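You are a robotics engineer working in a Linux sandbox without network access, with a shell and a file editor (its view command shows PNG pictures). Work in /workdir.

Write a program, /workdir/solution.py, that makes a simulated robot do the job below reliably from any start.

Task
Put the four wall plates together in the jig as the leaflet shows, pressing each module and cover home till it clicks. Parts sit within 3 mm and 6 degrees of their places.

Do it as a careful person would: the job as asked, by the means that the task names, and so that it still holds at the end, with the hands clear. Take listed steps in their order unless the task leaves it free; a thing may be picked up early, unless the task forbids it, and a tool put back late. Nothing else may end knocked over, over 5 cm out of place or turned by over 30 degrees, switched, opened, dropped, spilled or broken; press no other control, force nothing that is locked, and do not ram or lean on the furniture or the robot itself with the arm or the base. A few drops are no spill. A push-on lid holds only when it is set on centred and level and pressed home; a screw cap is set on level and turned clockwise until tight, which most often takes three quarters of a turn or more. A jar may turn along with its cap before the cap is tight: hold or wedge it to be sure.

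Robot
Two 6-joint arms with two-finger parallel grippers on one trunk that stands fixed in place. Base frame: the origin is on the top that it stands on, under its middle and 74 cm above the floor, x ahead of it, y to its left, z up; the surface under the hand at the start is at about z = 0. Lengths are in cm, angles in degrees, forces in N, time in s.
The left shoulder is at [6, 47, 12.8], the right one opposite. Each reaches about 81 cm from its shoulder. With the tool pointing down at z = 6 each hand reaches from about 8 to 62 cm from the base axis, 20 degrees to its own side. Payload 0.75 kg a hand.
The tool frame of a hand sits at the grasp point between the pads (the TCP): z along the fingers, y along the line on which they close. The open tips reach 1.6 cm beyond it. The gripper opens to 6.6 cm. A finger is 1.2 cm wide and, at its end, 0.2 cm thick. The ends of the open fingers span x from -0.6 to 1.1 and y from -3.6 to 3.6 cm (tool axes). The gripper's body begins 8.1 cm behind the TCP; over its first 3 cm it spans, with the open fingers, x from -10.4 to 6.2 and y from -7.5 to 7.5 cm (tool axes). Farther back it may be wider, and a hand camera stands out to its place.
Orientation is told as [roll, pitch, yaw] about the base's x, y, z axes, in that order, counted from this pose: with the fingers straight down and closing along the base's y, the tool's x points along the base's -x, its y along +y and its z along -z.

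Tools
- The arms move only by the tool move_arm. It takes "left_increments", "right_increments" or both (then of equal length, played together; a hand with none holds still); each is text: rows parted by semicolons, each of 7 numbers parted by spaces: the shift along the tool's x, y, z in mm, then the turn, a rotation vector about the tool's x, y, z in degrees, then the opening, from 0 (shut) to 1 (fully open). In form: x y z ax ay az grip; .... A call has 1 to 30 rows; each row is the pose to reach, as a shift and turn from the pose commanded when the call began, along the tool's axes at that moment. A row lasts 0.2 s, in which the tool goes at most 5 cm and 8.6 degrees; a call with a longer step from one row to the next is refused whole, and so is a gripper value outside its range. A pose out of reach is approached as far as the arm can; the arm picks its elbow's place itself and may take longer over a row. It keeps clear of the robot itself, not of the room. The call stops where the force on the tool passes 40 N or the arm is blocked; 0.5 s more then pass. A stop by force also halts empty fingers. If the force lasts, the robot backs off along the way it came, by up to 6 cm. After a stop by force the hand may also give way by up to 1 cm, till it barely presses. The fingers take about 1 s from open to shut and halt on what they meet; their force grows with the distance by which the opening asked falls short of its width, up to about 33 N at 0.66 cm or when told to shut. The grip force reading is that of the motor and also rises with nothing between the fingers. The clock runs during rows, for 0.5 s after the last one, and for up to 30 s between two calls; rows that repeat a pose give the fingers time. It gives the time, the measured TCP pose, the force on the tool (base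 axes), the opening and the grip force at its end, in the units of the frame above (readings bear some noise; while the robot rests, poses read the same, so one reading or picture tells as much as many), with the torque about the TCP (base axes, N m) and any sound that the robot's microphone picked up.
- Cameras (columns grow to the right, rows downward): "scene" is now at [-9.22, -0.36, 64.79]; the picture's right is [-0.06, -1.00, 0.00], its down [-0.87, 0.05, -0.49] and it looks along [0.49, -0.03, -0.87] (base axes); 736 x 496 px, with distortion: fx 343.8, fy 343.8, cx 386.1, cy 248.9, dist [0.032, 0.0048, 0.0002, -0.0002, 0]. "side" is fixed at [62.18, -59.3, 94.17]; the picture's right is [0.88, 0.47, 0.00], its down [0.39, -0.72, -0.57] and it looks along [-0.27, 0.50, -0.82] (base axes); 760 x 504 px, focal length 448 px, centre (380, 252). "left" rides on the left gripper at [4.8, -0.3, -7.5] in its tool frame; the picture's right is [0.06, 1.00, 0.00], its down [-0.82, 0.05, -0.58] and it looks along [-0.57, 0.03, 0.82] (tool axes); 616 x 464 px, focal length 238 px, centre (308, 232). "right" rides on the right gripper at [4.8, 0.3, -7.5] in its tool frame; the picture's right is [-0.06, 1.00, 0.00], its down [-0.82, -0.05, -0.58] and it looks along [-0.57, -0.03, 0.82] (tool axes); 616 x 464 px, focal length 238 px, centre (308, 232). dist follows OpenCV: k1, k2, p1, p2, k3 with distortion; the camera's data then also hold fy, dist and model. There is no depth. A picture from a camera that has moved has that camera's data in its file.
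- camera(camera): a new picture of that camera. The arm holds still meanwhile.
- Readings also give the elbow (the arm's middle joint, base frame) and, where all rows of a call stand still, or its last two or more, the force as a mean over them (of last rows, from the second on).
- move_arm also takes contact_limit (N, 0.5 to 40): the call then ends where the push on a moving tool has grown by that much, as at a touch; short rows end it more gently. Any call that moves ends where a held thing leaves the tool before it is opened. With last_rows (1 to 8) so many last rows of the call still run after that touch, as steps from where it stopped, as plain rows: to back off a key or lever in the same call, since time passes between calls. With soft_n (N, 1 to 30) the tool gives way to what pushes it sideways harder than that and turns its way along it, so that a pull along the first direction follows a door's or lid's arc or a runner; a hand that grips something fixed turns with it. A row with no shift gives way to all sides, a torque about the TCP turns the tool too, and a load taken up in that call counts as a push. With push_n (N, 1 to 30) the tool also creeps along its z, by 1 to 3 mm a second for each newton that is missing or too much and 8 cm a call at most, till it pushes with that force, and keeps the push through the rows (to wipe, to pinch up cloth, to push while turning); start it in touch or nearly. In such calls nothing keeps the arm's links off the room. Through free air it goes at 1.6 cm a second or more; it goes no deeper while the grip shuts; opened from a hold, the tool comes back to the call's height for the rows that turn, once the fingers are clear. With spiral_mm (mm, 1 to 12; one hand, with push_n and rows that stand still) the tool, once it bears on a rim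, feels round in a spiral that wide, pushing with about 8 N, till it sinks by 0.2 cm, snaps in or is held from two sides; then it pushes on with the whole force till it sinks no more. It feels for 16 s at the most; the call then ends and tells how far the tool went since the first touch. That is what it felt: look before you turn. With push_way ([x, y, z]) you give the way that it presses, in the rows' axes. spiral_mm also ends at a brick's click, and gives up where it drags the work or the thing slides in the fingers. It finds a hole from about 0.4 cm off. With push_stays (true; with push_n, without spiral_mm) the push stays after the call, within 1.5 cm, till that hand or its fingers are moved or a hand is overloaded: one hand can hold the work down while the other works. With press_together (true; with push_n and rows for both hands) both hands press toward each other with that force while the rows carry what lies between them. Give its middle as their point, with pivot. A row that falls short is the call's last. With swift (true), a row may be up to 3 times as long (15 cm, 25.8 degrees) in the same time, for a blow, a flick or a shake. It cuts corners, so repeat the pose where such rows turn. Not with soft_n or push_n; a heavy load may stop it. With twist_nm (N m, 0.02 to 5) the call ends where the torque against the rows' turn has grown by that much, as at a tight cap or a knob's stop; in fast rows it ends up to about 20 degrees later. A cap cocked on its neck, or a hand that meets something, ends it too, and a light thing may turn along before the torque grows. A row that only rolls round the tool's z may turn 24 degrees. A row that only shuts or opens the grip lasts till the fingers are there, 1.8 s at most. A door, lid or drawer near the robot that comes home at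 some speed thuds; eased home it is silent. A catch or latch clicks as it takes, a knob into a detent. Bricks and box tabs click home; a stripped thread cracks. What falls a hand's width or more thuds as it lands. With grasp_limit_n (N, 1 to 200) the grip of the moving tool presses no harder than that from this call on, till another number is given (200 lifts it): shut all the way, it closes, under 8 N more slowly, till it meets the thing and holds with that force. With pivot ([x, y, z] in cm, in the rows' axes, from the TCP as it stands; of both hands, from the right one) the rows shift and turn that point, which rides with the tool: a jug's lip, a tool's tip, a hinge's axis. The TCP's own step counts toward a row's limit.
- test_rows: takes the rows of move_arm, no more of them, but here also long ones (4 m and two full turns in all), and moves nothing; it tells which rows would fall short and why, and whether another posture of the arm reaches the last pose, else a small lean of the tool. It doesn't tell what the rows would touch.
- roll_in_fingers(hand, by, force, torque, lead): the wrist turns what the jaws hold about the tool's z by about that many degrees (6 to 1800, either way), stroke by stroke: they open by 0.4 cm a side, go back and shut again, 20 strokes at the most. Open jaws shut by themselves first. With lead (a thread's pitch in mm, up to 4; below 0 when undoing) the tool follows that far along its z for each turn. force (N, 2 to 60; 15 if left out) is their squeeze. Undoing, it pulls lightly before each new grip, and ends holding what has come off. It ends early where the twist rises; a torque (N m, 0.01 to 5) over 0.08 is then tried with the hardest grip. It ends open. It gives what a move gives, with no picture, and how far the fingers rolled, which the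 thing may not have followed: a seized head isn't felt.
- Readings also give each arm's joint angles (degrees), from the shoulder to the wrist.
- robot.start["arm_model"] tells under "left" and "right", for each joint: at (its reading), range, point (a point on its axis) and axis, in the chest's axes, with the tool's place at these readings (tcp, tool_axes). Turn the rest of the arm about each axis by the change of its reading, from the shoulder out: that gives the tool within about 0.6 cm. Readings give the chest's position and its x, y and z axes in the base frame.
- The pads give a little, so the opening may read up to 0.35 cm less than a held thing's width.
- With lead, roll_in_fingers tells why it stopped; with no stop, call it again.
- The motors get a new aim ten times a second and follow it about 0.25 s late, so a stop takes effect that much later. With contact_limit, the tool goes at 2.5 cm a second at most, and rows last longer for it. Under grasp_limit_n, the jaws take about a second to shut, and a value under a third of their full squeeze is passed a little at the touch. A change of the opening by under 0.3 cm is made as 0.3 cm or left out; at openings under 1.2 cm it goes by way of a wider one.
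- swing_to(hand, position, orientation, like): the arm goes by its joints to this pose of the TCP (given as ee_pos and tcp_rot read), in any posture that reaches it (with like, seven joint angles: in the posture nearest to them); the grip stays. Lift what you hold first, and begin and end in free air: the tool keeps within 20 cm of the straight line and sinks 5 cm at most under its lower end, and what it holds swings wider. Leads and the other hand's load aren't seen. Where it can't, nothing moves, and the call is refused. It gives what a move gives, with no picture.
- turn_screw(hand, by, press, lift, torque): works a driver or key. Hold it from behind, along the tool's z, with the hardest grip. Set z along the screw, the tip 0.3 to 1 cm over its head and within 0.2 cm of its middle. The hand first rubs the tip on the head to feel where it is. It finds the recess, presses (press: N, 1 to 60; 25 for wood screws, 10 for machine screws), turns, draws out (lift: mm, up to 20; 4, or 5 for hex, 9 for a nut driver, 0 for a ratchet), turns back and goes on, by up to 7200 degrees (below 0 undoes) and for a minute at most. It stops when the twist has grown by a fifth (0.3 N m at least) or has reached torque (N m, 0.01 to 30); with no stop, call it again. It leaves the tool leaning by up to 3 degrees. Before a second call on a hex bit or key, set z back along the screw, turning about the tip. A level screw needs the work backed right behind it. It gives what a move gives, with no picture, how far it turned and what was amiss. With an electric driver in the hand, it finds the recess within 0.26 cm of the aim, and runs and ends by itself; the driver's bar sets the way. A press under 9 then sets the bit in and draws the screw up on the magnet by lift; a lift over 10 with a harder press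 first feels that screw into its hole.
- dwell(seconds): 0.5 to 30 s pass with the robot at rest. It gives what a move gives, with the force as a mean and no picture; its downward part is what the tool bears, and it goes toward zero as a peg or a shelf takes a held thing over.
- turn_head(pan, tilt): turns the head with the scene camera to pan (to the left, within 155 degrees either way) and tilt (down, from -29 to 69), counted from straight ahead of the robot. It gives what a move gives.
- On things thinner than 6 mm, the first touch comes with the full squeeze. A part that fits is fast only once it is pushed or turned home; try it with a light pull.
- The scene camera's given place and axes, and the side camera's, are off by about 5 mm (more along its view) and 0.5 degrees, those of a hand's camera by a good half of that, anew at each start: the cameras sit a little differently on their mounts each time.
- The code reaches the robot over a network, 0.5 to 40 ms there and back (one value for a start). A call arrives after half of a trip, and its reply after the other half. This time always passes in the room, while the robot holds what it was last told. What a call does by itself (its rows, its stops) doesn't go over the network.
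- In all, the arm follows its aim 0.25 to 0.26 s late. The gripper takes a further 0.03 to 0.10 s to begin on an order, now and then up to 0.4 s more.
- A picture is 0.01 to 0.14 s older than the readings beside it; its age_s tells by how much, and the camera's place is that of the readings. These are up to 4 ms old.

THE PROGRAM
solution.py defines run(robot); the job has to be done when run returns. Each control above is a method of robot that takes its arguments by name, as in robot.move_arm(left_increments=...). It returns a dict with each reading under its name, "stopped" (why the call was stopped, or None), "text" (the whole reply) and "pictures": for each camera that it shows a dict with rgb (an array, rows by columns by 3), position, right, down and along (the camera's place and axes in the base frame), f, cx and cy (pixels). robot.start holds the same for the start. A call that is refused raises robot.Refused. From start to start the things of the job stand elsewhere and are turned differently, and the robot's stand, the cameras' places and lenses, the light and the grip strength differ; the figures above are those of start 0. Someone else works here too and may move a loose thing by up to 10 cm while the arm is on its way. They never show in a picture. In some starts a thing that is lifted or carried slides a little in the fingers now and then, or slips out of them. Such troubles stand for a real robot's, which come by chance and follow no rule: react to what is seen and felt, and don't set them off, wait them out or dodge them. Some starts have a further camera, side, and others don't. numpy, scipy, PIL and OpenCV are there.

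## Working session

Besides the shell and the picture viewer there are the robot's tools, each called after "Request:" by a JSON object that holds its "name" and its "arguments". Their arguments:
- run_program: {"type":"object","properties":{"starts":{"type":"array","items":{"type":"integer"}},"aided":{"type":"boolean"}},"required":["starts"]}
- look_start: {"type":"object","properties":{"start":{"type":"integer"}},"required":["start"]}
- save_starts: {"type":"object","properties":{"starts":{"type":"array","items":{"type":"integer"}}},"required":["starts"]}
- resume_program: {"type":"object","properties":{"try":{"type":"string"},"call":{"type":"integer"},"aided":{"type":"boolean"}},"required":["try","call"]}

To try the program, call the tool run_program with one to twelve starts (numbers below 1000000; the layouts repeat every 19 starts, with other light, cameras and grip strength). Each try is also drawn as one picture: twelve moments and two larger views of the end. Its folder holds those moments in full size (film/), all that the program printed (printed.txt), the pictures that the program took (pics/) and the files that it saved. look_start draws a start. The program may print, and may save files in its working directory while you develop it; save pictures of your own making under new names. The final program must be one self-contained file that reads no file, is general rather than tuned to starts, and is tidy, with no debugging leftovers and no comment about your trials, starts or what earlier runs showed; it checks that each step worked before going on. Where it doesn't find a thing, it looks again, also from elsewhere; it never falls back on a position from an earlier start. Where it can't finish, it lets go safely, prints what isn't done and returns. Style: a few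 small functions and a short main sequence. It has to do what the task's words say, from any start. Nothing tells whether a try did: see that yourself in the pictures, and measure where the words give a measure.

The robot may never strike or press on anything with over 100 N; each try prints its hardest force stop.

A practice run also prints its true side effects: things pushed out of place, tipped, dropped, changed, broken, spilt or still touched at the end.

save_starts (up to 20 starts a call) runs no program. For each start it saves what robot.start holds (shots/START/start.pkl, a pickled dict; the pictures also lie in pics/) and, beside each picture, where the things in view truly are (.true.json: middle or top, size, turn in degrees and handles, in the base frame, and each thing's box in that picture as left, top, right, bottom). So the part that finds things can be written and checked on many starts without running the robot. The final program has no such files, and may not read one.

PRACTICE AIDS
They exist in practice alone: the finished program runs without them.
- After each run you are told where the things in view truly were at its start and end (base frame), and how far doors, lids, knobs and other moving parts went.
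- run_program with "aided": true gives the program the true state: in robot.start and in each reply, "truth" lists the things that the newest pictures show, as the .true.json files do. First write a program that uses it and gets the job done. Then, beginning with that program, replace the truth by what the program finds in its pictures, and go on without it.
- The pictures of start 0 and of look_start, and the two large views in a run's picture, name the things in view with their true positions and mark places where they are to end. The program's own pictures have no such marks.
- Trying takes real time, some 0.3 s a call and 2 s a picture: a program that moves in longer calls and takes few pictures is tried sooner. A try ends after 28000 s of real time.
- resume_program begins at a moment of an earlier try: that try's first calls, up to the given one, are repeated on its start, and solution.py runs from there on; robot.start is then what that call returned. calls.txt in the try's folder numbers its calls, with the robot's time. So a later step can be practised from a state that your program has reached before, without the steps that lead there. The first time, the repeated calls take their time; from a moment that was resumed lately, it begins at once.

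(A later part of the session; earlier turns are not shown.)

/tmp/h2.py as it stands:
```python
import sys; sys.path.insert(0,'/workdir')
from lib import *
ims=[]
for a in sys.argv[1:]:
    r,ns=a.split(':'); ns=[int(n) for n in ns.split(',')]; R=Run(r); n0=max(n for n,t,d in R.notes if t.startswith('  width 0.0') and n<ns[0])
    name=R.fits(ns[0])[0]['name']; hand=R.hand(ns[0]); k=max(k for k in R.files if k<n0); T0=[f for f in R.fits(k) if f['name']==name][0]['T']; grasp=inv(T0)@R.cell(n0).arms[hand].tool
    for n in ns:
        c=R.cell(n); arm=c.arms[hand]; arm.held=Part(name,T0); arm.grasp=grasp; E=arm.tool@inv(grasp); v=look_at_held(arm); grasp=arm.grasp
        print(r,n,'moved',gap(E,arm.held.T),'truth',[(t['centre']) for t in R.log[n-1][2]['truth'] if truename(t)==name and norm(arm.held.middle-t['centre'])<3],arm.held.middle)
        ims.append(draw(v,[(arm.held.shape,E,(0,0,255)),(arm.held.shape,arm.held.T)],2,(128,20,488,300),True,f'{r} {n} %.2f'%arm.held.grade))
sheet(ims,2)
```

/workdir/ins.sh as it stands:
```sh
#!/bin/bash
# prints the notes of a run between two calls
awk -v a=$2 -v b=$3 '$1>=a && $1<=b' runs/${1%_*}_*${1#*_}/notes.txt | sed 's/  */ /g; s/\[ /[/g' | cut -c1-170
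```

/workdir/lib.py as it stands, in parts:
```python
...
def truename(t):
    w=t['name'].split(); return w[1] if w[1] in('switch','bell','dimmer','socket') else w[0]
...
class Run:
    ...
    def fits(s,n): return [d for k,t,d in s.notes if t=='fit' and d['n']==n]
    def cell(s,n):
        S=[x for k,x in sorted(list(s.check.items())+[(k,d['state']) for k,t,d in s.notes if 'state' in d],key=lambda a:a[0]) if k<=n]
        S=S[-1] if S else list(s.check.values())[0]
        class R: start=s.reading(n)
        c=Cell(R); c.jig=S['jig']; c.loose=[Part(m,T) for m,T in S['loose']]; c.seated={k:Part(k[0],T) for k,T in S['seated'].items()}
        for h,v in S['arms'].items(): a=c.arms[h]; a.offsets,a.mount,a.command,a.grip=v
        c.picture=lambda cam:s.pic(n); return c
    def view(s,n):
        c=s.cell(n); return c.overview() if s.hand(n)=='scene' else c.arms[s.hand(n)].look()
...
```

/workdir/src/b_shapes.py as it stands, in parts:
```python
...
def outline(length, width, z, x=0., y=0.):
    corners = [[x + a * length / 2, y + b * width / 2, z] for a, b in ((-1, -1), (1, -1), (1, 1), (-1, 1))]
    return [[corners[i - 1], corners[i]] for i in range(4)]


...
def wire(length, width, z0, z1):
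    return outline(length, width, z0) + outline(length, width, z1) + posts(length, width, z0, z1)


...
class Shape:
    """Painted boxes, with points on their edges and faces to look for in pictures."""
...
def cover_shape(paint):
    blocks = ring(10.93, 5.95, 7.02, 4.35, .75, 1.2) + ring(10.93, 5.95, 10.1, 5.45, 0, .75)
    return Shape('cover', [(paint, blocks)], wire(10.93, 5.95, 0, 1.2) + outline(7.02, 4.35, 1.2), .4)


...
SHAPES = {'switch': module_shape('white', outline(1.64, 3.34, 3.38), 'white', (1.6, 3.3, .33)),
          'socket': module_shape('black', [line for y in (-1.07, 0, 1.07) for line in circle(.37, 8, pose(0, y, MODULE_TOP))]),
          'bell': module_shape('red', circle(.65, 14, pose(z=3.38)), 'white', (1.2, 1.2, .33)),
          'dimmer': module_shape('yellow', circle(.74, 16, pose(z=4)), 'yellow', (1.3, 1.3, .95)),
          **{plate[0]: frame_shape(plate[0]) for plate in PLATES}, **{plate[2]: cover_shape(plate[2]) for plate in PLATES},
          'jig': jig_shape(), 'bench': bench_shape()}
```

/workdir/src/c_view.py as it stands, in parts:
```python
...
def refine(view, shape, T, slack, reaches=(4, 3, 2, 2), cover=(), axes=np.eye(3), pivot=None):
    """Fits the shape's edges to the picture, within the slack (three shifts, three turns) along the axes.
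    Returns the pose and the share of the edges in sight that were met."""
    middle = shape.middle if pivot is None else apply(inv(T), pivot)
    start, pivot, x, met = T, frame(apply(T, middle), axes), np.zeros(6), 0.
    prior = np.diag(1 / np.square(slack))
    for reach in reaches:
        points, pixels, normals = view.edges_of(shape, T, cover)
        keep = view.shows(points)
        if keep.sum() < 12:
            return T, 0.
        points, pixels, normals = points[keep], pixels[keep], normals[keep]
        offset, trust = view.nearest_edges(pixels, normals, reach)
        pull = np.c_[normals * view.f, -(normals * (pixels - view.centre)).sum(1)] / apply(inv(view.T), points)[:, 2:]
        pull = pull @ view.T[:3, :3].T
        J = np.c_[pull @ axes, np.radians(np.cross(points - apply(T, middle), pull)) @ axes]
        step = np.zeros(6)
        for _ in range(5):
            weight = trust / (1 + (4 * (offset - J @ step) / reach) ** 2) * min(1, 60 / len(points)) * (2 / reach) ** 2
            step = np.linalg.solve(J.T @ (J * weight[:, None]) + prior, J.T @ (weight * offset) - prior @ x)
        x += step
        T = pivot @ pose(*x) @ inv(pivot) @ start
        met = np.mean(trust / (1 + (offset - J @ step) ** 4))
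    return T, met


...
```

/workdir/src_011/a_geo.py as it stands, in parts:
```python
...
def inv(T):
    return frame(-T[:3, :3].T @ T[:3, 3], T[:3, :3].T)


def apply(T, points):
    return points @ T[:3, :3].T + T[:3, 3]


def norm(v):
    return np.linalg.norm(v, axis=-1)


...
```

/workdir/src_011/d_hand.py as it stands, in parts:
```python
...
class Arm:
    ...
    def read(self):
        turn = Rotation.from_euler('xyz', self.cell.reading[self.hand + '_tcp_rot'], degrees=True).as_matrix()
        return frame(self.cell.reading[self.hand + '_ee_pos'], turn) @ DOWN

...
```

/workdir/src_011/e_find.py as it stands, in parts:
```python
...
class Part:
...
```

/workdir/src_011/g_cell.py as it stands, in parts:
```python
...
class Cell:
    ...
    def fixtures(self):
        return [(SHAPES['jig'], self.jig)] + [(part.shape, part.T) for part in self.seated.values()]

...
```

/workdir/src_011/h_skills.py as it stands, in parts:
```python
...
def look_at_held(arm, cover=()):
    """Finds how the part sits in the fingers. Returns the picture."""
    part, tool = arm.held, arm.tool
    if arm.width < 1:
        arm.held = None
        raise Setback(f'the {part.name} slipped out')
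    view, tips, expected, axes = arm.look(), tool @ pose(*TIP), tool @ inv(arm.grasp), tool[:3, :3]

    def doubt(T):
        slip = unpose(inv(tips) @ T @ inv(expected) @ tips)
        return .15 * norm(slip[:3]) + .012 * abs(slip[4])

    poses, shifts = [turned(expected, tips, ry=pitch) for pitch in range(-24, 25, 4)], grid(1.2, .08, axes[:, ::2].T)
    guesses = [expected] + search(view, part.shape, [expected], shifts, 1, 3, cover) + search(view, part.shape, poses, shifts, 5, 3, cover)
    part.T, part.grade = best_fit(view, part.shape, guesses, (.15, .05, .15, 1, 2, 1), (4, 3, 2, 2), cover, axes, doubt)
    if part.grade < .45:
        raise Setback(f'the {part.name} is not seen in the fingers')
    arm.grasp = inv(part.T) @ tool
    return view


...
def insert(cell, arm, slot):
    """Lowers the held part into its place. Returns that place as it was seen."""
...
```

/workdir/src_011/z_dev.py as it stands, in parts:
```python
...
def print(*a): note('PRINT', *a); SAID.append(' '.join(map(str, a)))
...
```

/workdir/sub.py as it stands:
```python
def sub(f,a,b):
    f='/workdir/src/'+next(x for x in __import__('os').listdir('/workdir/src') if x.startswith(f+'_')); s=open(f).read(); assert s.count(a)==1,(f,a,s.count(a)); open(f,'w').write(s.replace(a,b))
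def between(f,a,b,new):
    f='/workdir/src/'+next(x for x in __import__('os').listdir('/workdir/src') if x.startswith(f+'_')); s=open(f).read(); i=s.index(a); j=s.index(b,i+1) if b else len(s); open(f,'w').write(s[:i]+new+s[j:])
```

```bash
cd /workdir && python3 - <<'E'
from sub import *
sub('b',"""    return Shape('cover', [(paint, blocks)], wire(10.93, 5.95, 0, 1.2) + outline(7.02, 4.35, 1.2), .4)""",
"""    groove = outline(10.93, 5.95, .8) + outline(7.02, 4.35, .75)
    return Shape('cover', [(paint, blocks)], wire(10.93, 5.95, 0, 1.2) + outline(7.02, 4.35, 1.2), .4, groove)""")
E
python3 /tmp/h2.py 011_2119:745,749 010_1907:801,804; cat > /tmp/cv.sh <<'E'
python3 /tmp/h1.py white,green,blue,pink 011_2119 011_2123 010_1907 011_2110 011_2109 011_2111 011_2112 011_2113 011_2114 011_2116 011_2117 011_2121 011_2125
E
(OLD=1 bash /tmp/cv.sh > /tmp/o1 & bash /tmp/cv.sh > /tmp/o2; wait); cat /tmp/o1; echo; cat /tmp/o2
```

```text
011_2119 745 moved [-0.01 -0.08  0.04 -0.25 -0.16 -0.52] truth [[46.5, -30.6, 5.2]] [ 46.1  -30.55   5.14]
011_2119 749 moved [-0.   -0.03  0.01 -0.19 -0.02 -0.06] truth [[43.6, 5.9, 3.0]] [42.85  5.96  3.05]
010_1907 801 moved [-0.07  0.05  0.01  0.22 -0.07  0.12] truth [[46.3, -35.8, 5.3]] [ 46.47 -35.64   5.29]
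010_1907 804 moved [-0.01  0.66 -0.47 -2.36  0.11 -0.28] truth [[42.4, 11.4, 5.1]] [42.82 11.99  5.15]
011_2119 [745, 749] white [0.53 1.34] [0.02 0.   0.   0.09 0.07 0.09]
011_2123 [934, 937, 939, 943] pink [1.44 1.49 1.55 1.53] [0.09 0.06 0.18 0.98 1.68 0.6 ]
010_1907 [801, 804] white [0.84 1.36] [0.31 0.02 0.71 0.16 2.36 0.31]
011_2110 [959, 962, 965, 968] green [1.42 1.55 1.73 1.71] [0.05 0.11 0.2  0.91 1.97 1.07]
011_2111 [860, 862, 864, 867] blue [1.64 1.76 1.77 1.81] [0.   0.   0.37 0.17 0.29 0.12]
011_2111 [891, 894] pink [1.59 1.82] [0.04 0.01 0.56 0.26 2.62 0.36]
011_2116 [792, 794] white [1.39 1.49] [0.01 0.03 0.59 0.09 0.97 0.14]
011_2117 [793, 796] white [1.69 1.63] [0.01 0.01 0.03 0.04 3.02 0.25]
011_2117 [905, 908, 910, 913] pink [1.65 1.54 1.58 1.58] [0.03 0.02 0.29 0.2  0.32 0.08]
011_2121 [935, 938, 940, 945] blue [1.38 1.37 1.75 1.8 ] [0.02 0.16 0.84 0.68 3.88 1.13]
blue 13 grade [1.37 1.6  1.66] shift [0.04 0.3  0.86] turn [0.48 1.11 4.1 ]
green 17 grade [1.42 1.52 1.66] shift [0.04 0.1  0.23] turn [0.58 1.25 2.42]
pink 16 grade [1.14 1.37 1.56] shift [0.04 0.25 0.56] turn [0.72 1.76 2.65]
white 26 grade [0.53 1.19 1.59] shift [0.03 0.14 0.78] turn [0.41 1.62 3.03]

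011_2119 [745, 749] white [0.84 1.41] [0.03 0.   0.01 0.07 0.18 0.06]
010_1907 [801, 804] white [1.19 1.47] [0.38 0.01 0.72 0.03 2.36 0.3 ]
010_1907 [939, 941, 943, 946] pink [1.36 1.56 1.62 1.5 ] [0.13 0.1  0.33 0.42 3.29 0.82]
011_2111 [860, 862, 864, 867] blue [1.74 1.77 1.68 1.83] [0.01 0.01 0.4  0.22 0.15 0.16]
011_2111 [891, 894] pink [1.69 1.75] [0.03 0.01 0.57 0.14 2.43 0.31]
011_2116 [792, 794] white [1.49 1.57] [0.13 0.02 0.62 0.01 0.99 0.16]
011_2117 [905, 908, 910, 913] pink [1.77 1.6  1.63 1.58] [0.03 0.01 0.31 0.2  0.52 0.08]
011_2121 [935, 938, 940, 945] blue [1.46 1.61 1.62 1.82] [0.15 0.11 1.04 0.55 5.08 1.05]
blue 13 grade [1.46 1.63 1.67] shift [0.04 0.33 1.06] turn [0.43 0.89 5.22]
green 17 grade [1.46 1.58 1.68] shift [0.04 0.1  0.17] turn [0.44 1.21 2.06]
pink 16 grade [1.12 1.41 1.55] shift [0.05 0.34 0.57] turn [0.71 2.11 3.42]
white 26 grade [0.84 1.36 1.7 ] shift [0.03 0.12 0.81] turn [0.3  1.33 2.9 ]
```

View /workdir/tmp/a.png

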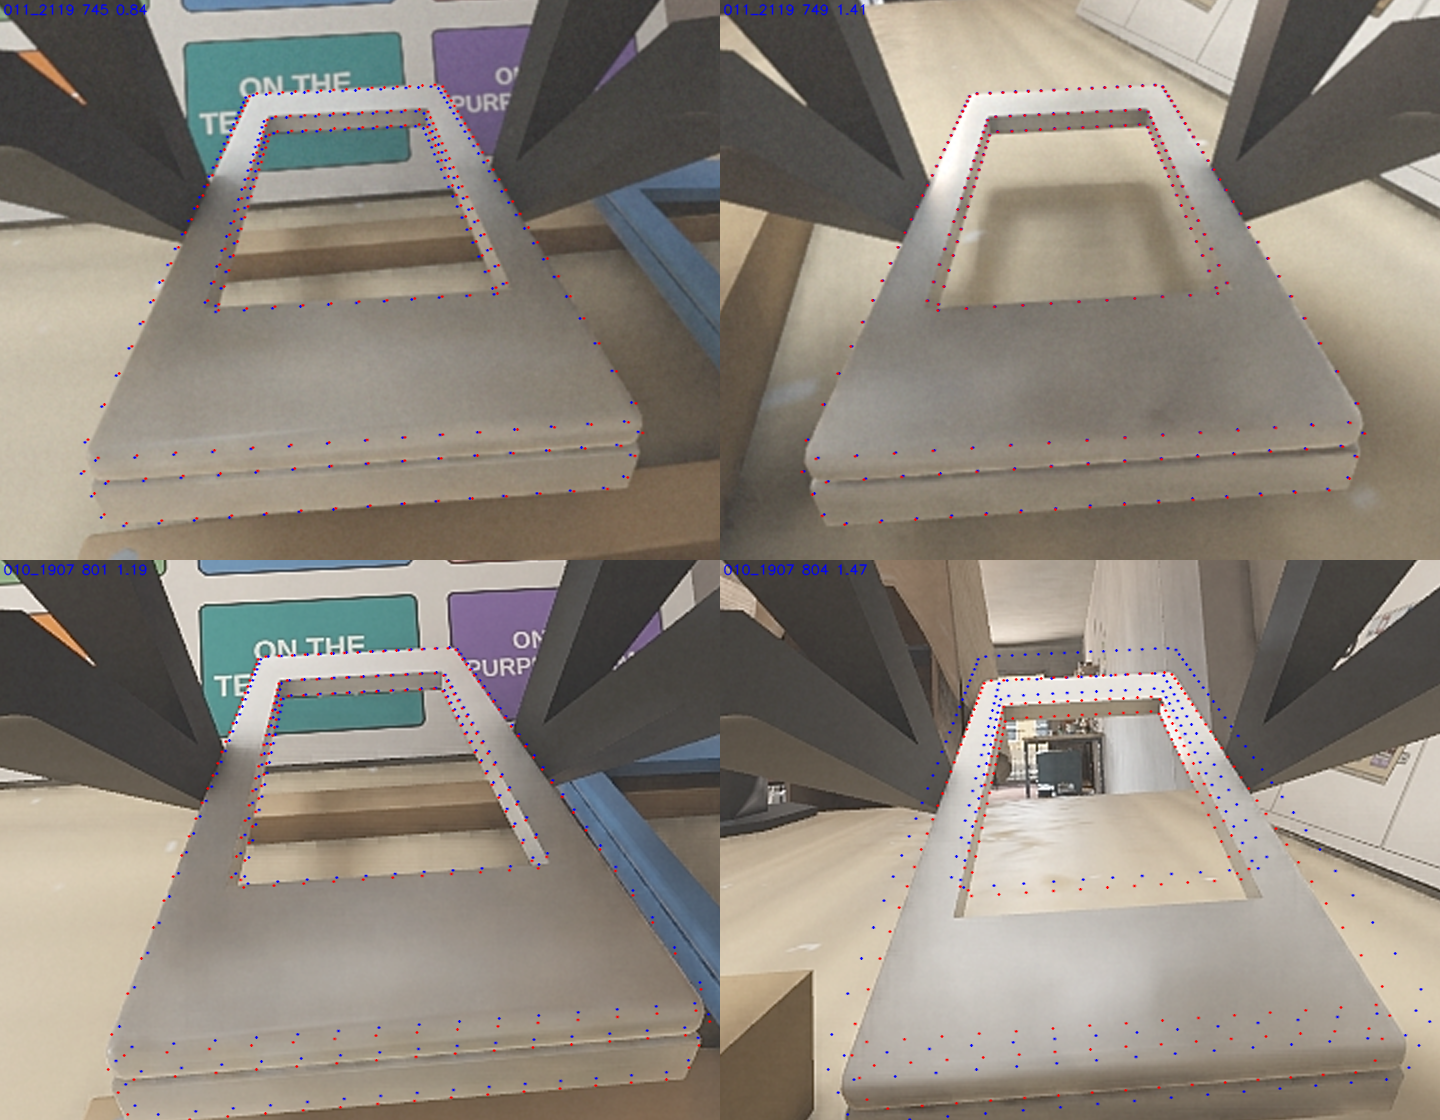

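```bash
cd /workdir && sed -i 's/,2,(128,20,488,300),True/,1.3,(108,0,508,330),True/; s/^sheet(ims,2)/sheet(ims,4)/' /tmp/h2.py && python3 /tmp/h2.py 011_2121:935,938,940,945 011_2111:860,862,891,894 010_1907:939,941,943,946
```

```text
011_2121 935 moved [ 0.04 -0.16  0.4  -3.36 -0.06 -0.69] truth [[40.6, -45.2, 4.9]] [ 40.44 -45.32   5.14]
011_2121 938 moved [ 0.12 -0.1  -0.3  -0.21 -2.71  0.46] truth [[29.9, -0.9, 5.9]] [29.71 -1.01  5.92]
011_2121 940 moved [ 0.05 -0.03 -0.73  0.43 -2.27  0.6 ] truth [[30.0, -0.8, 3.7]] [29.84 -0.94  3.69]
011_2121 945 moved [-0.    0.01 -0.01  0.2   0.13  0.07] truth [[30.1, -0.8, 3.2]] [29.93 -0.93  3.15]
011_2111 860 moved [ 0.01 -0.01  0.05 -0.17 -0.04 -0.04] truth [[42.7, -47.0, 5.3]] [ 42.44 -46.91   5.25]
011_2111 862 moved [ 0.   -0.   -0.38  0.05  0.03 -0.16] truth [[29.8, -10.8, 5.6]] [ 29.69 -10.81   5.58]Traceback (most recent call last):
  File "/tmp/h2.py", line 8, in <module>
    c=R.cell(n); arm=c.arms[hand]; arm.held=Part(name,T0); arm.grasp=grasp; E=arm.tool@inv(grasp); v=look_at_held(arm); grasp=arm.grasp
                                                                                                     ~~~~~~~~~~~~^^^^^
  File "/workdir/src/h_skills.py", line 144, in look_at_held
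    raise Setback(f'the {part.name} is not seen in the fingers')
lib.Setback: the blue is not seen in the fingers
```

View /workdir/tmp/a.png

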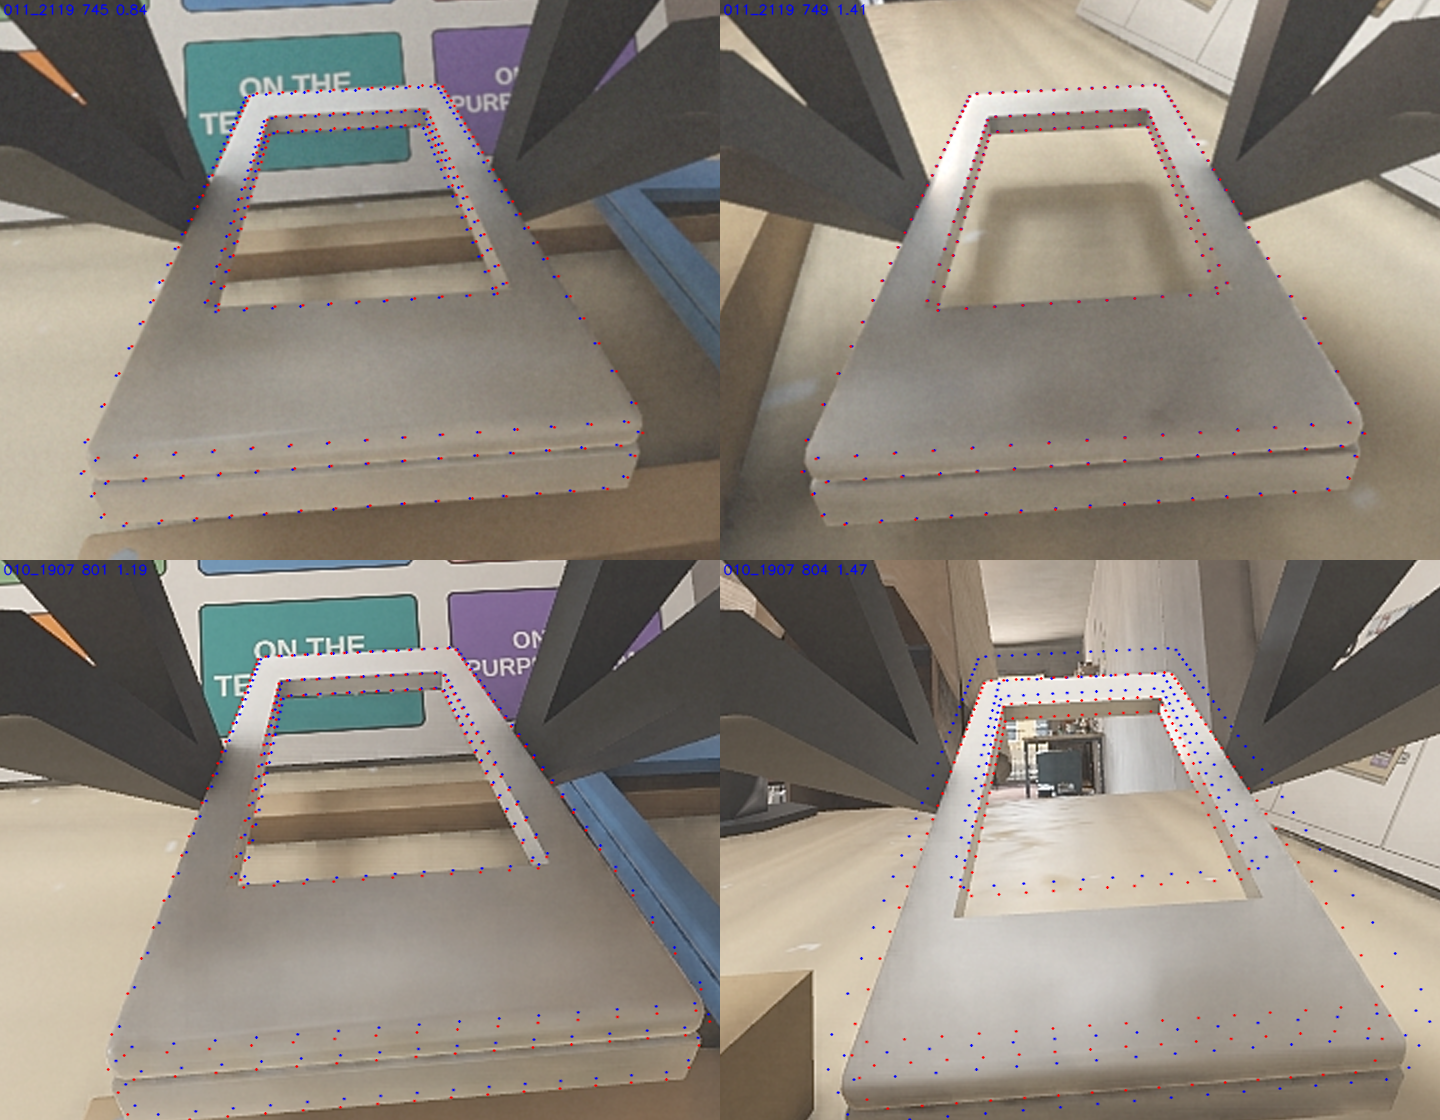

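```bash
cd /workdir && cat > /tmp/h3.py <<'E'
# in-hand fits against the truth
import sys,os; sys.path.insert(0,'/workdir')
from lib import *
import lib
from multiprocessing import Pool
cv2.setNumThreads(1)
if os.environ.get('SRC'):
    for f in sorted(glob.glob('/workdir/%s/[a-y]_*.py'%os.environ['SRC'])): exec(compile(open(f).read(),f,'exec'),lib.__dict__)
def one(r):
    R=Run(r); grips=[]; out=[]
    for n,t,d in R.notes:
        if t.startswith('  width 0.0'): grips.append([n])
        if t.startswith('held') or t.startswith('SETBACK in look_at_held'): grips[-1].append(n)
    off=[]
    for n0,*ns in grips:
        for n in ns:
            f=R.fits(n)[0]; m=Part(f['name'],f['T']).middle; off+=[m-t['centre'] for t in R.log[n-1][2]['truth'] if truename(t)==f['name'] and norm(m-t['centre'])<2]
    off=np.median(off,0)
    for n0,*ns in grips:
        if not ns: continue
        name=R.fits(ns[0])[0]['name']
        if SHAPES[name].kind not in sys.argv[1].split(','): continue
        hand=R.hand(ns[0]); k=max(k for k in R.files if k<n0); T0=[f for f in R.fits(k) if f['name']==name][0]['T']; grasp=inv(T0)@R.cell(n0).arms[hand].tool
        for n in ns:
            c=R.cell(n); arm=c.arms[hand]; arm.held=lib.Part(name,T0); arm.grasp=grasp; t=time.time()
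            last=any(k==n and x.startswith('done insert') for k,x,_ in R.notes)
            try: lib.look_at_held(arm,c.fixtures() if last else ())
            except lib.Setback: pass
            grasp=arm.grasp; p=arm.held
            for tr in R.log[n-1][2]['truth']:
                if truename(tr)==name and norm(p.middle-tr['centre'])<2.2:
                    tilt=np.degrees(np.arccos(p.T[2,2])); out.append((r,n,name,p.grade,*(p.middle-tr['centre']-off),tilt-tr['tilt'],time.time()-t)); break
    return out
runs=sys.argv[2:] or "011_2119 011_2123 010_1907 011_2110 011_2109 011_2111 011_2112 011_2113 011_2114 011_2116 011_2117 011_2121".split()
O=sum(Pool(2).map(one,runs,1),[]); A=np.array([o[3:] for o in O]); e=norm(A[:,1:4])
print(len(O),'grade',np.percentile(A[:,0],[0,5,50]),'err',np.percentile(e,[50,90,97,100]),'tilt',np.percentile(abs(A[:,4]),[50,90,97,100]),'time %.2f'%A[:,5].mean())
for i in np.argsort(-e-abs(A[:,4])/12)[:8]: print('  ',O[i][:3],A[i,:5])
E
export OMP_NUM_THREADS=1; SRC=src_011 python3 /tmp/h3.py cover; python3 /tmp/h3.py cover
```

```text
174 grade [0.53 1.38 1.7 ] err [0.1  0.25 0.4  0.84] tilt [0.36 0.72 1.01 2.03] time 0.29
   ('011_2119', 745, 'white') [ 0.53  0.79  0.21 -0.19  0.45]
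   ('011_2119', 749, 'white') [ 1.34 -0.08  0.77 -0.1  -0.52]
   ('011_2117', 869, 'blue') [ 1.68 -0.5  -0.04  0.37  0.88]
   ('011_2116', 794, 'white') [ 1.49  0.34  0.37 -0.08  1.  ]
   ('011_2117', 793, 'white') [ 1.69 -0.4  -0.14  0.19  0.54]
   ('010_1907', 804, 'white') [ 1.36 -0.    0.35  0.11 -1.48]
   ('011_2109', 894, 'blue') [ 1.75 -0.39  0.    0.11  0.19]
   ('011_2112', 875, 'blue') [1.74 0.28 0.18 0.17 0.45]
174 grade [0.84 1.48 1.73] err [0.09 0.24 0.34 0.62] tilt [0.35 0.69 0.96 3.64] time 0.36
   ('011_2117', 869, 'blue') [ 1.73 -0.5  -0.04  0.36  0.76]
   ('011_2121', 935, 'blue') [ 1.46 -0.07  0.01  0.3  -3.64]
   ('011_2117', 793, 'white') [ 1.7  -0.4  -0.14  0.18  0.72]
   ('010_1907', 804, 'white') [ 1.47 -0.    0.36  0.1  -1.45]
   ('011_2109', 894, 'blue') [ 1.8  -0.39  0.    0.11  0.15]
   ('011_2112', 875, 'blue') [1.8  0.28 0.18 0.18 0.47]
   ('011_2117', 839, 'green') [ 1.53 -0.2   0.09  0.08  1.85]
   ('011_2109', 865, 'green') [ 1.81 -0.33 -0.03  0.08 -0.43]
```

```bash
cd /workdir && export OMP_NUM_THREADS=1; rm -rf srcA srcB; cp -r src srcA; sed -i 's/for pitch in range(-24, 25, 4)\]/for pitch in range(-24, 25, 2)]/; s/search(view, part.shape, poses, shifts, 5, 3, cover)/search(view, part.shape, poses, shifts, 7, 3, cover)/' srcA/h_skills.py; cp -r srcA srcB; python3 - <<'E'
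p='/workdir/srcB/c_view.py'; s=open(p).read()
a="met = np.mean(trust / (1 + (offset - J @ step) ** 4))"; assert a in s
s=s.replace(a,"met = np.average(trust / (1 + (offset - J @ step) ** 4), weights=1 / apply(inv(view.T), points)[:, 2])")
open(p,'w').write(s)
E
SRC=srcA python3 /tmp/h3.py cover; SRC=srcB python3 /tmp/h3.py cover; sed -i 's/(.15, .05, .15, 1, 2, 1), (4, 3, 2, 2)/(.15, .05, .15, 1, 2, 1), (7, 5, 4, 3, 2, 2)/' srcA/h_skills.py;  SRC=srcA python3 /tmp/h3.py cover; python3 /tmp/h2.py 011_2121:935,938,940,945
```

```text
174 grade [0.84 1.49 1.74] err [0.09 0.24 0.34 0.62] tilt [0.35 0.69 0.89 3.64] time 0.44
   ('011_2117', 869, 'blue') [ 1.74 -0.5  -0.04  0.36  0.94]
   ('011_2121', 935, 'blue') [ 1.46 -0.07  0.01  0.3  -3.64]
   ('011_2117', 793, 'white') [ 1.7  -0.4  -0.14  0.18  0.72]
   ('010_1907', 804, 'white') [ 1.47 -0.    0.38  0.1  -1.21]
   ('011_2109', 894, 'blue') [ 1.8  -0.39  0.    0.11  0.15]
   ('011_2112', 875, 'blue') [1.8  0.28 0.18 0.18 0.47]
   ('011_2109', 865, 'green') [ 1.81 -0.33 -0.03  0.08 -0.43]
   ('011_2117', 839, 'green') [ 1.56 -0.21  0.08  0.06  1.63]
174 grade [0.78 1.46 1.72] err [0.09 0.24 0.34 0.62] tilt [0.35 0.7  0.89 2.11] time 0.43
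   ('011_2117', 869, 'blue') [ 1.74 -0.5  -0.04  0.36  0.94]
   ('011_2117', 793, 'white') [ 1.7  -0.4  -0.14  0.18  0.72]
   ('010_1907', 804, 'white') [ 1.4  -0.    0.38  0.1  -1.21]
   ('011_2109', 894, 'blue') [ 1.79 -0.39  0.    0.11  0.15]
   ('011_2112', 875, 'blue') [1.78 0.28 0.18 0.18 0.47]
   ('011_2109', 865, 'green') [ 1.8  -0.33 -0.03  0.08 -0.43]
   ('011_2117', 839, 'green') [ 1.53 -0.21  0.08  0.06  1.63]
   ('011_2117', 796, 'white') [ 1.7   0.2  -0.13  0.14  0.9 ]
174 grade [0.85 1.59 1.74] err [0.09 0.24 0.34 0.62] tilt [0.36 0.7  0.85 1.59] time 0.47
   ('011_2117', 869, 'blue') [ 1.75 -0.5  -0.04  0.36  0.58]
   ('011_2117', 793, 'white') [ 1.7  -0.4  -0.14  0.18  0.73]
   ('010_1907', 804, 'white') [ 1.47 -0.    0.38  0.1  -1.2 ]
   ('011_2109', 894, 'blue') [ 1.79 -0.39  0.    0.11  0.23]
   ('011_2112', 875, 'blue') [1.81 0.28 0.19 0.17 0.63]
   ('011_2109', 865, 'green') [ 1.81 -0.33 -0.04  0.08 -0.43]
   ('011_2117', 796, 'white') [ 1.7   0.2  -0.13  0.14  0.9 ]
   ('011_2109', 812, 'white') [ 1.8  -0.31  0.06  0.11 -0.13]
011_2121 935 moved [ 0.04 -0.16  0.4  -3.36 -0.06 -0.69] truth [[40.6, -45.2, 4.9]] [ 40.44 -45.32   5.14]
011_2121 938 moved [ 0.12 -0.1  -0.3  -0.21 -2.71  0.46] truth [[29.9, -0.9, 5.9]] [29.71 -1.01  5.92]
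011_2121 940 moved [ 0.05 -0.03 -0.73  0.43 -2.27  0.6 ] truth [[30.0, -0.8, 3.7]] [29.84 -0.94  3.69]
011_2121 945 moved [-0.    0.01 -0.01  0.2   0.13  0.07] truth [[30.1, -0.8, 3.2]] [29.93 -0.93  3.15]
```

View /workdir/tmp/a.png

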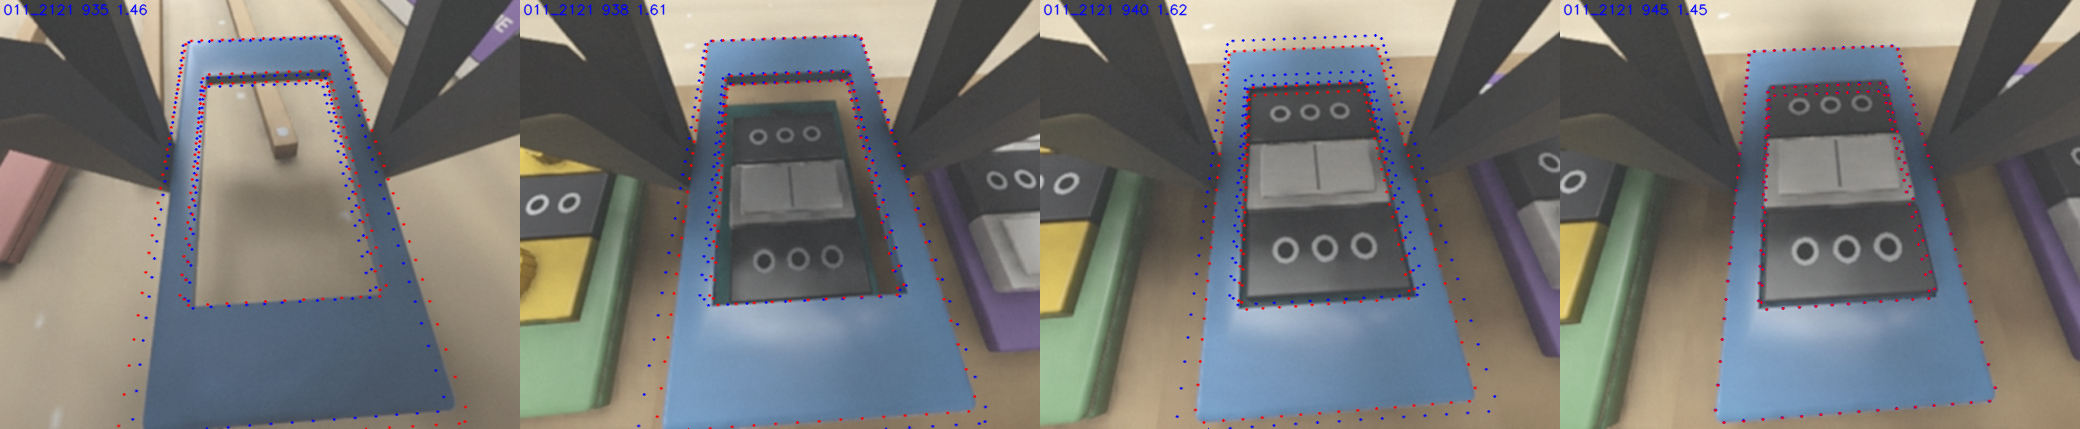

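```bash
cd /workdir && export OMP_NUM_THREADS=1; RS="011_2119 011_2123 010_1907 011_2110 011_2111 011_2121"; SRC=src_011 python3 /tmp/h3.py module,frame $RS; python3 /tmp/h3.py module,frame $RS; SRC=srcA python3 /tmp/h3.py module,frame $RS
```

```text
472 grade [0.8  1.21 1.6 ] err [0.11 0.25 0.34 0.58] tilt [0.51 1.59 3.3  8.7 ] time 0.26
   ('011_2121', 459, 'socket') [ 1.5  -0.46 -0.07  0.16 -8.7 ]
   ('011_2123', 483, 'socket') [ 1.42 -0.24  0.33  0.02  5.69]
   ('011_2119', 281, 'socket') [ 1.66  0.07  0.16 -0.14  7.5 ]
   ('011_2121', 798, 'switch') [ 1.56 -0.58  0.02 -0.05 -2.88]
   ('011_2119', 284, 'socket') [ 1.46  0.15  0.05 -0.08  7.02]
   ('010_1907', 454, 'socket') [ 1.54 -0.49 -0.08 -0.01  3.03]
   ('011_2111', 672, 'socket') [ 1.62 -0.18  0.14 -0.2   4.86]
   ('011_2119', 339, 'switch') [ 1.34  0.11 -0.28 -0.06 -3.71]
472 grade [1.07 1.32 1.62] err [0.11 0.25 0.34 0.58] tilt [0.5  1.58 3.01 8.7 ] time 0.34
   ('011_2121', 459, 'socket') [ 1.5  -0.46 -0.07  0.16 -8.7 ]
   ('011_2123', 483, 'socket') [ 1.43 -0.24  0.33  0.02  5.69]
   ('011_2121', 798, 'switch') [ 1.66 -0.58  0.02 -0.05 -2.88]
   ('010_1907', 454, 'socket') [ 1.55 -0.49 -0.08 -0.01  3.03]
   ('011_2111', 672, 'socket') [ 1.63 -0.18  0.14 -0.2   4.86]
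   ('011_2123', 367, 'switch') [ 1.63  0.07  0.06  0.34 -3.2 ]
   ('011_2119', 505, 'socket') [ 1.76  0.01 -0.28  0.04 -3.43]
   ('011_2111', 330, 'socket') [ 1.73 -0.25  0.08  0.09 -2.73]
472 grade [1.06 1.32 1.63] err [0.11 0.25 0.33 0.58] tilt [ 0.51  1.73  3.36 11.11] time 0.49
   ('011_2121', 459, 'socket') [  1.5   -0.11  -0.15   0.16 -11.11]
   ('011_2119', 385, 'bell') [ 1.71 -0.21  0.19  0.24 -9.  ]
   ('011_2119', 281, 'socket') [ 1.69  0.07  0.16 -0.14  7.38]
   ('011_2121', 798, 'switch') [ 1.66 -0.58  0.02 -0.05 -2.88]
   ('010_1907', 299, 'socket') [ 1.72 -0.18 -0.1  -0.09 -6.43]
   ('011_2119', 284, 'socket') [ 1.52  0.15  0.05 -0.08  7.  ]
   ('011_2111', 672, 'socket') [ 1.62 -0.18  0.14 -0.2   4.86]
   ('010_1907', 356, 'switch') [ 1.71 -0.02  0.03 -0.28  4.44]
```

```bash
cd /workdir && ./ins.sh 011_2110 550 640 | grep -v "width\|done\|travel\|SETB"
```

```text
550 TEXT heard: snap
550 push 8 miss [-0.01 0.02 -0.16] F [0.4, 0.1, 10.4]
551 slide right to [30.23 -10.61 7.36] miss [0.03 0.01 0.04] F [0.5, 0.8, -4.6]
551 ===== ('socket', 3, 1)
553 survey 9 loose 11 seated t 835.2
554 plan socket [38.81 -47.2 1.04] right cost 8.8 w 4.18 open 5.4 tilt 20 [43. -26.23 0. -0. -0. -90. ] ()
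557 plan socket [38.89 -47.02 1.07] right cost 7.8 w 4.18 open 5.4 tilt 20 [43. -26.23 0. -0. -0. -90. ] ()
558 slide right to [39.88 -47.34 3.09] miss [0.18 0.06 0.07] F [1.2, -0.7, 3.4]
559 slide right to [39.88 -47.34 3.09] miss [-0. -0.04 0.02] F [-8.4, 0.6, 1.2]
560 slide right to [39.88 -47.34 0.86] miss [0.69 -0.05 -0.99] F [-9.9, -0.2, 24.0]
560 PRINT Trying again: the fingers did not get round the socket.
562 slide right to [39.05 -47.7 5.81] miss [0.18 -0.03 -0.07] F [0.7, -0.5, -4.8]
564 survey 9 loose 11 seated t 857.8
565 plan socket [38.89 -47.02 1.07] right cost 1.9 w 4.18 open 5.4 tilt 20 [42.24 -17.41 0.91 44.17 76.51 -48.21] ()
568 hunt 1 [36.97 -46.65 1.22 12.63 91.61 -12.37] grade 1.80
568 hunt 17 [37. -46.56 1.42 19.29 90.23 -5.47] grade 1.81
569 plan socket [38.51 -47.08 1.11] right cost 12.0 w 4.18 open 5.4 tilt 30 [43. -21.23 0. -0. -0. -90. ] ()
572 hunt 1 [37.02 -46.5 1.32 12.45 91.18 -12.19] grade 1.74
572 hunt 17 [37.05 -46.42 1.47 19.12 90.14 -5.8 ] grade 1.74
573 plan socket [38.66 -46.96 1.16] right cost 1.4 w 4.18 open 4.8 tilt 20 [42.24 -17.41 0.91 44.17 76.51 -48.21] ()
576 hunt 1 [37.01 -46.66 1.18 11.95 90.73 -12.86] grade 1.84
576 hunt 17 [37.04 -46.57 1.37 18.97 89.41 -5.63] grade 1.84
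577 plan socket [38.54 -47.08 1.16] right cost 2.3 w 4.18 open 5.4 tilt 20 [43. -26.23 0. -0. -0. -90. ] ()
580 slide right to [39.54 -47.37 3.25] miss [0.15 -0.08 0.19] F [1.4, 1.6, 4.1]
581 slide right to [39.54 -47.37 3.25] miss [0.03 -0.07 0.06] F [-7.2, 1.4, 1.2]
582 slide right to [39.54 -47.37 0.99] miss [0.48 -0.18 -0.61] F [-3.8, -0.2, 16.2]
583 slide right to [39.54 -47.37 0.99] miss [0.5 -0.17 -0.59] F [-16.4, 1.1, 14.7]
584 slide right to [39.54 -47.37 0.99] miss [0.51 -0.17 -0.59] F [-19.5, 0.2, 16.1]
584 PRINT Trying again: the fingers did not get round the socket.
586 slide right to [38.89 -47.61 5.61] miss [-0.07 0.02 -0.07] F [-0.1, -0.2, -4.9]
588 survey 9 loose 11 seated t 988.9
589 plan socket [38.54 -47.08 1.16] right cost 7.1 w 4.18 open 4.8 tilt 40 [42.24 -17.41 0.91 44.17 76.51 -48.21] ()
592 hunt 1 [37. -46.84 1. 9.05 83.55 -9.67] grade 1.57
592 hunt 17 [37. -46.84 1. 9.05 83.55 -9.67] grade 1.57
593 plan socket [38.5 -47.17 1.16] right cost 2.4 w 4.18 open 5.4 tilt 20 [42.24 -17.41 0.91 44.17 76.51 -48.21] ()
597 hunt 1 [36.91 -46.65 1.27 12.65 91.4 -6.61] grade 1.81
597 hunt 17 [36.93 -46.6 1.4 16.6 90.69 -2.62] grade 1.84
598 plan socket [38.42 -46.92 1.34] right cost 0.4 w 4.18 open 5.4 tilt 22 [42.24 -17.41 0.91 44.17 76.51 -48.21] ()
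601 hunt 1 [37.1 -46.73 1.08 9.17 84.12 -11.01] grade 1.70
601 hunt 17 [37.1 -46.72 1.07 8.9 84.11 -11.8 ] grade 1.72
602 plan socket [38.58 -47.07 1.22] right cost 6.3 w 4.18 open 5.4 tilt 20 [43. -26.23 0. -0. -0. -90. ] ()
604 slide right to [39.6 -47.31 3.28] miss [0.13 -0.04 0.07] F [0.7, 0.0, 2.1]
605 slide right to [39.6 -47.31 1.02] miss [0.48 -0.03 -0.56] F [-4.5, -0.6, 18.1]
606 slide right to [39.6 -47.31 1.02] miss [0.5 -0.04 -0.53] F [-16.3, -0.9, 15.4]
607 slide right to [39.6 -47.31 1.02] miss [0.52 -0.03 -0.53] F [-14.8, -0.3, 15.5]
607 PRINT Trying again: the fingers did not get round the socket.
609 slide right to [38.98 -47.71 5.59] miss [-0.04 0.01 -0.03] F [0.2, -0.6, -4.8]
611 survey 9 loose 11 seated t 1117.4
612 plan socket [38.58 -47.07 1.22] right cost 3.4 w 4.18 open 5.4 tilt 20 [42.24 -17.41 0.91 44.17 76.51 -48.21] ()
615 hunt 1 [36.91 -46.74 1.25 10.14 90.93 -9.06] grade 1.78
615 hunt 17 [36.93 -46.65 1.45 16.83 89.86 -2.09] grade 1.82
616 plan socket [38.46 -47.07 1.22] right cost 2.4 w 4.18 open 5.4 tilt 20 [42.24 -17.41 0.91 44.17 76.51 -48.21] ()
617 slide right to [39.47 -47.29 3.28] miss [0.15 -0.11 0.2 ] F [-0.4, 2.5, 3.2]
618 slide right to [39.47 -47.29 3.28] miss [-0.01 0.01 -0.08] F [0.8, 0.5, -4.0]
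619 slide right to [39.47 -47.29 1.04] miss [0.14 -0.06 0.1 ] F [0.8, 2.5, 3.3]
621 slide right to [39.29 -47.26 4.39] miss [0.03 -0.08 0.05] F [0.7, -1.0, -6.1]
622 held socket top 5.89 grade 1.65 w 4.08 grasp [1.45 -0.01 2.18 140.79 -0.48 -111.88]
625 held socket top 4.27 grade 1.78 w 4.08 grasp [1.59 -0.01 2.26 148.64 -0.41 -101.2 ]
627 slide right to [43.49 -19.6 1.01] miss [0.02 0.09 0.01] F [-0.5, 0.0, 5.6]
629 slide right to [43.51 -19.66 4.37] miss [-0.02 -0.12 0.03] F [2.0, 2.2, -4.8]
630 plan socket [43. -18.73 1.04] right cost 0.6 w 4.18 open 5.4 tilt 30 [43. -21.23 0. -0. -0. -90. ] ()
634 plan socket [43.11 -18.84 1.01] right cost -0.4 w 4.18 open 5.4 tilt 30 [43. -23.73 0. -0. -0. -90. ] ()
635 slide right to [43.64 -19.74 3.02] miss [0.11 -0.09 0.11] F [1.4, 1.4, 2.9]
636 slide right to [43.64 -19.74 3.02] miss [0.11 -0.11 0.06] F [8.8, 4.2, -4.1]
637 slide right to [43.64 -19.74 3.02] miss [0.04 -0.11 0. ] F [4.6, 3.5, -3.4]
638 slide right to [43.64 -19.74 0.79] miss [0.11 -0.05 0.17] F [0.2, 0.4, 4.2]
640 slide right to [43.55 -19.67 4.12] miss [-0. -0.05 0.12] F [-0.2, 1.0, -6.1]
```

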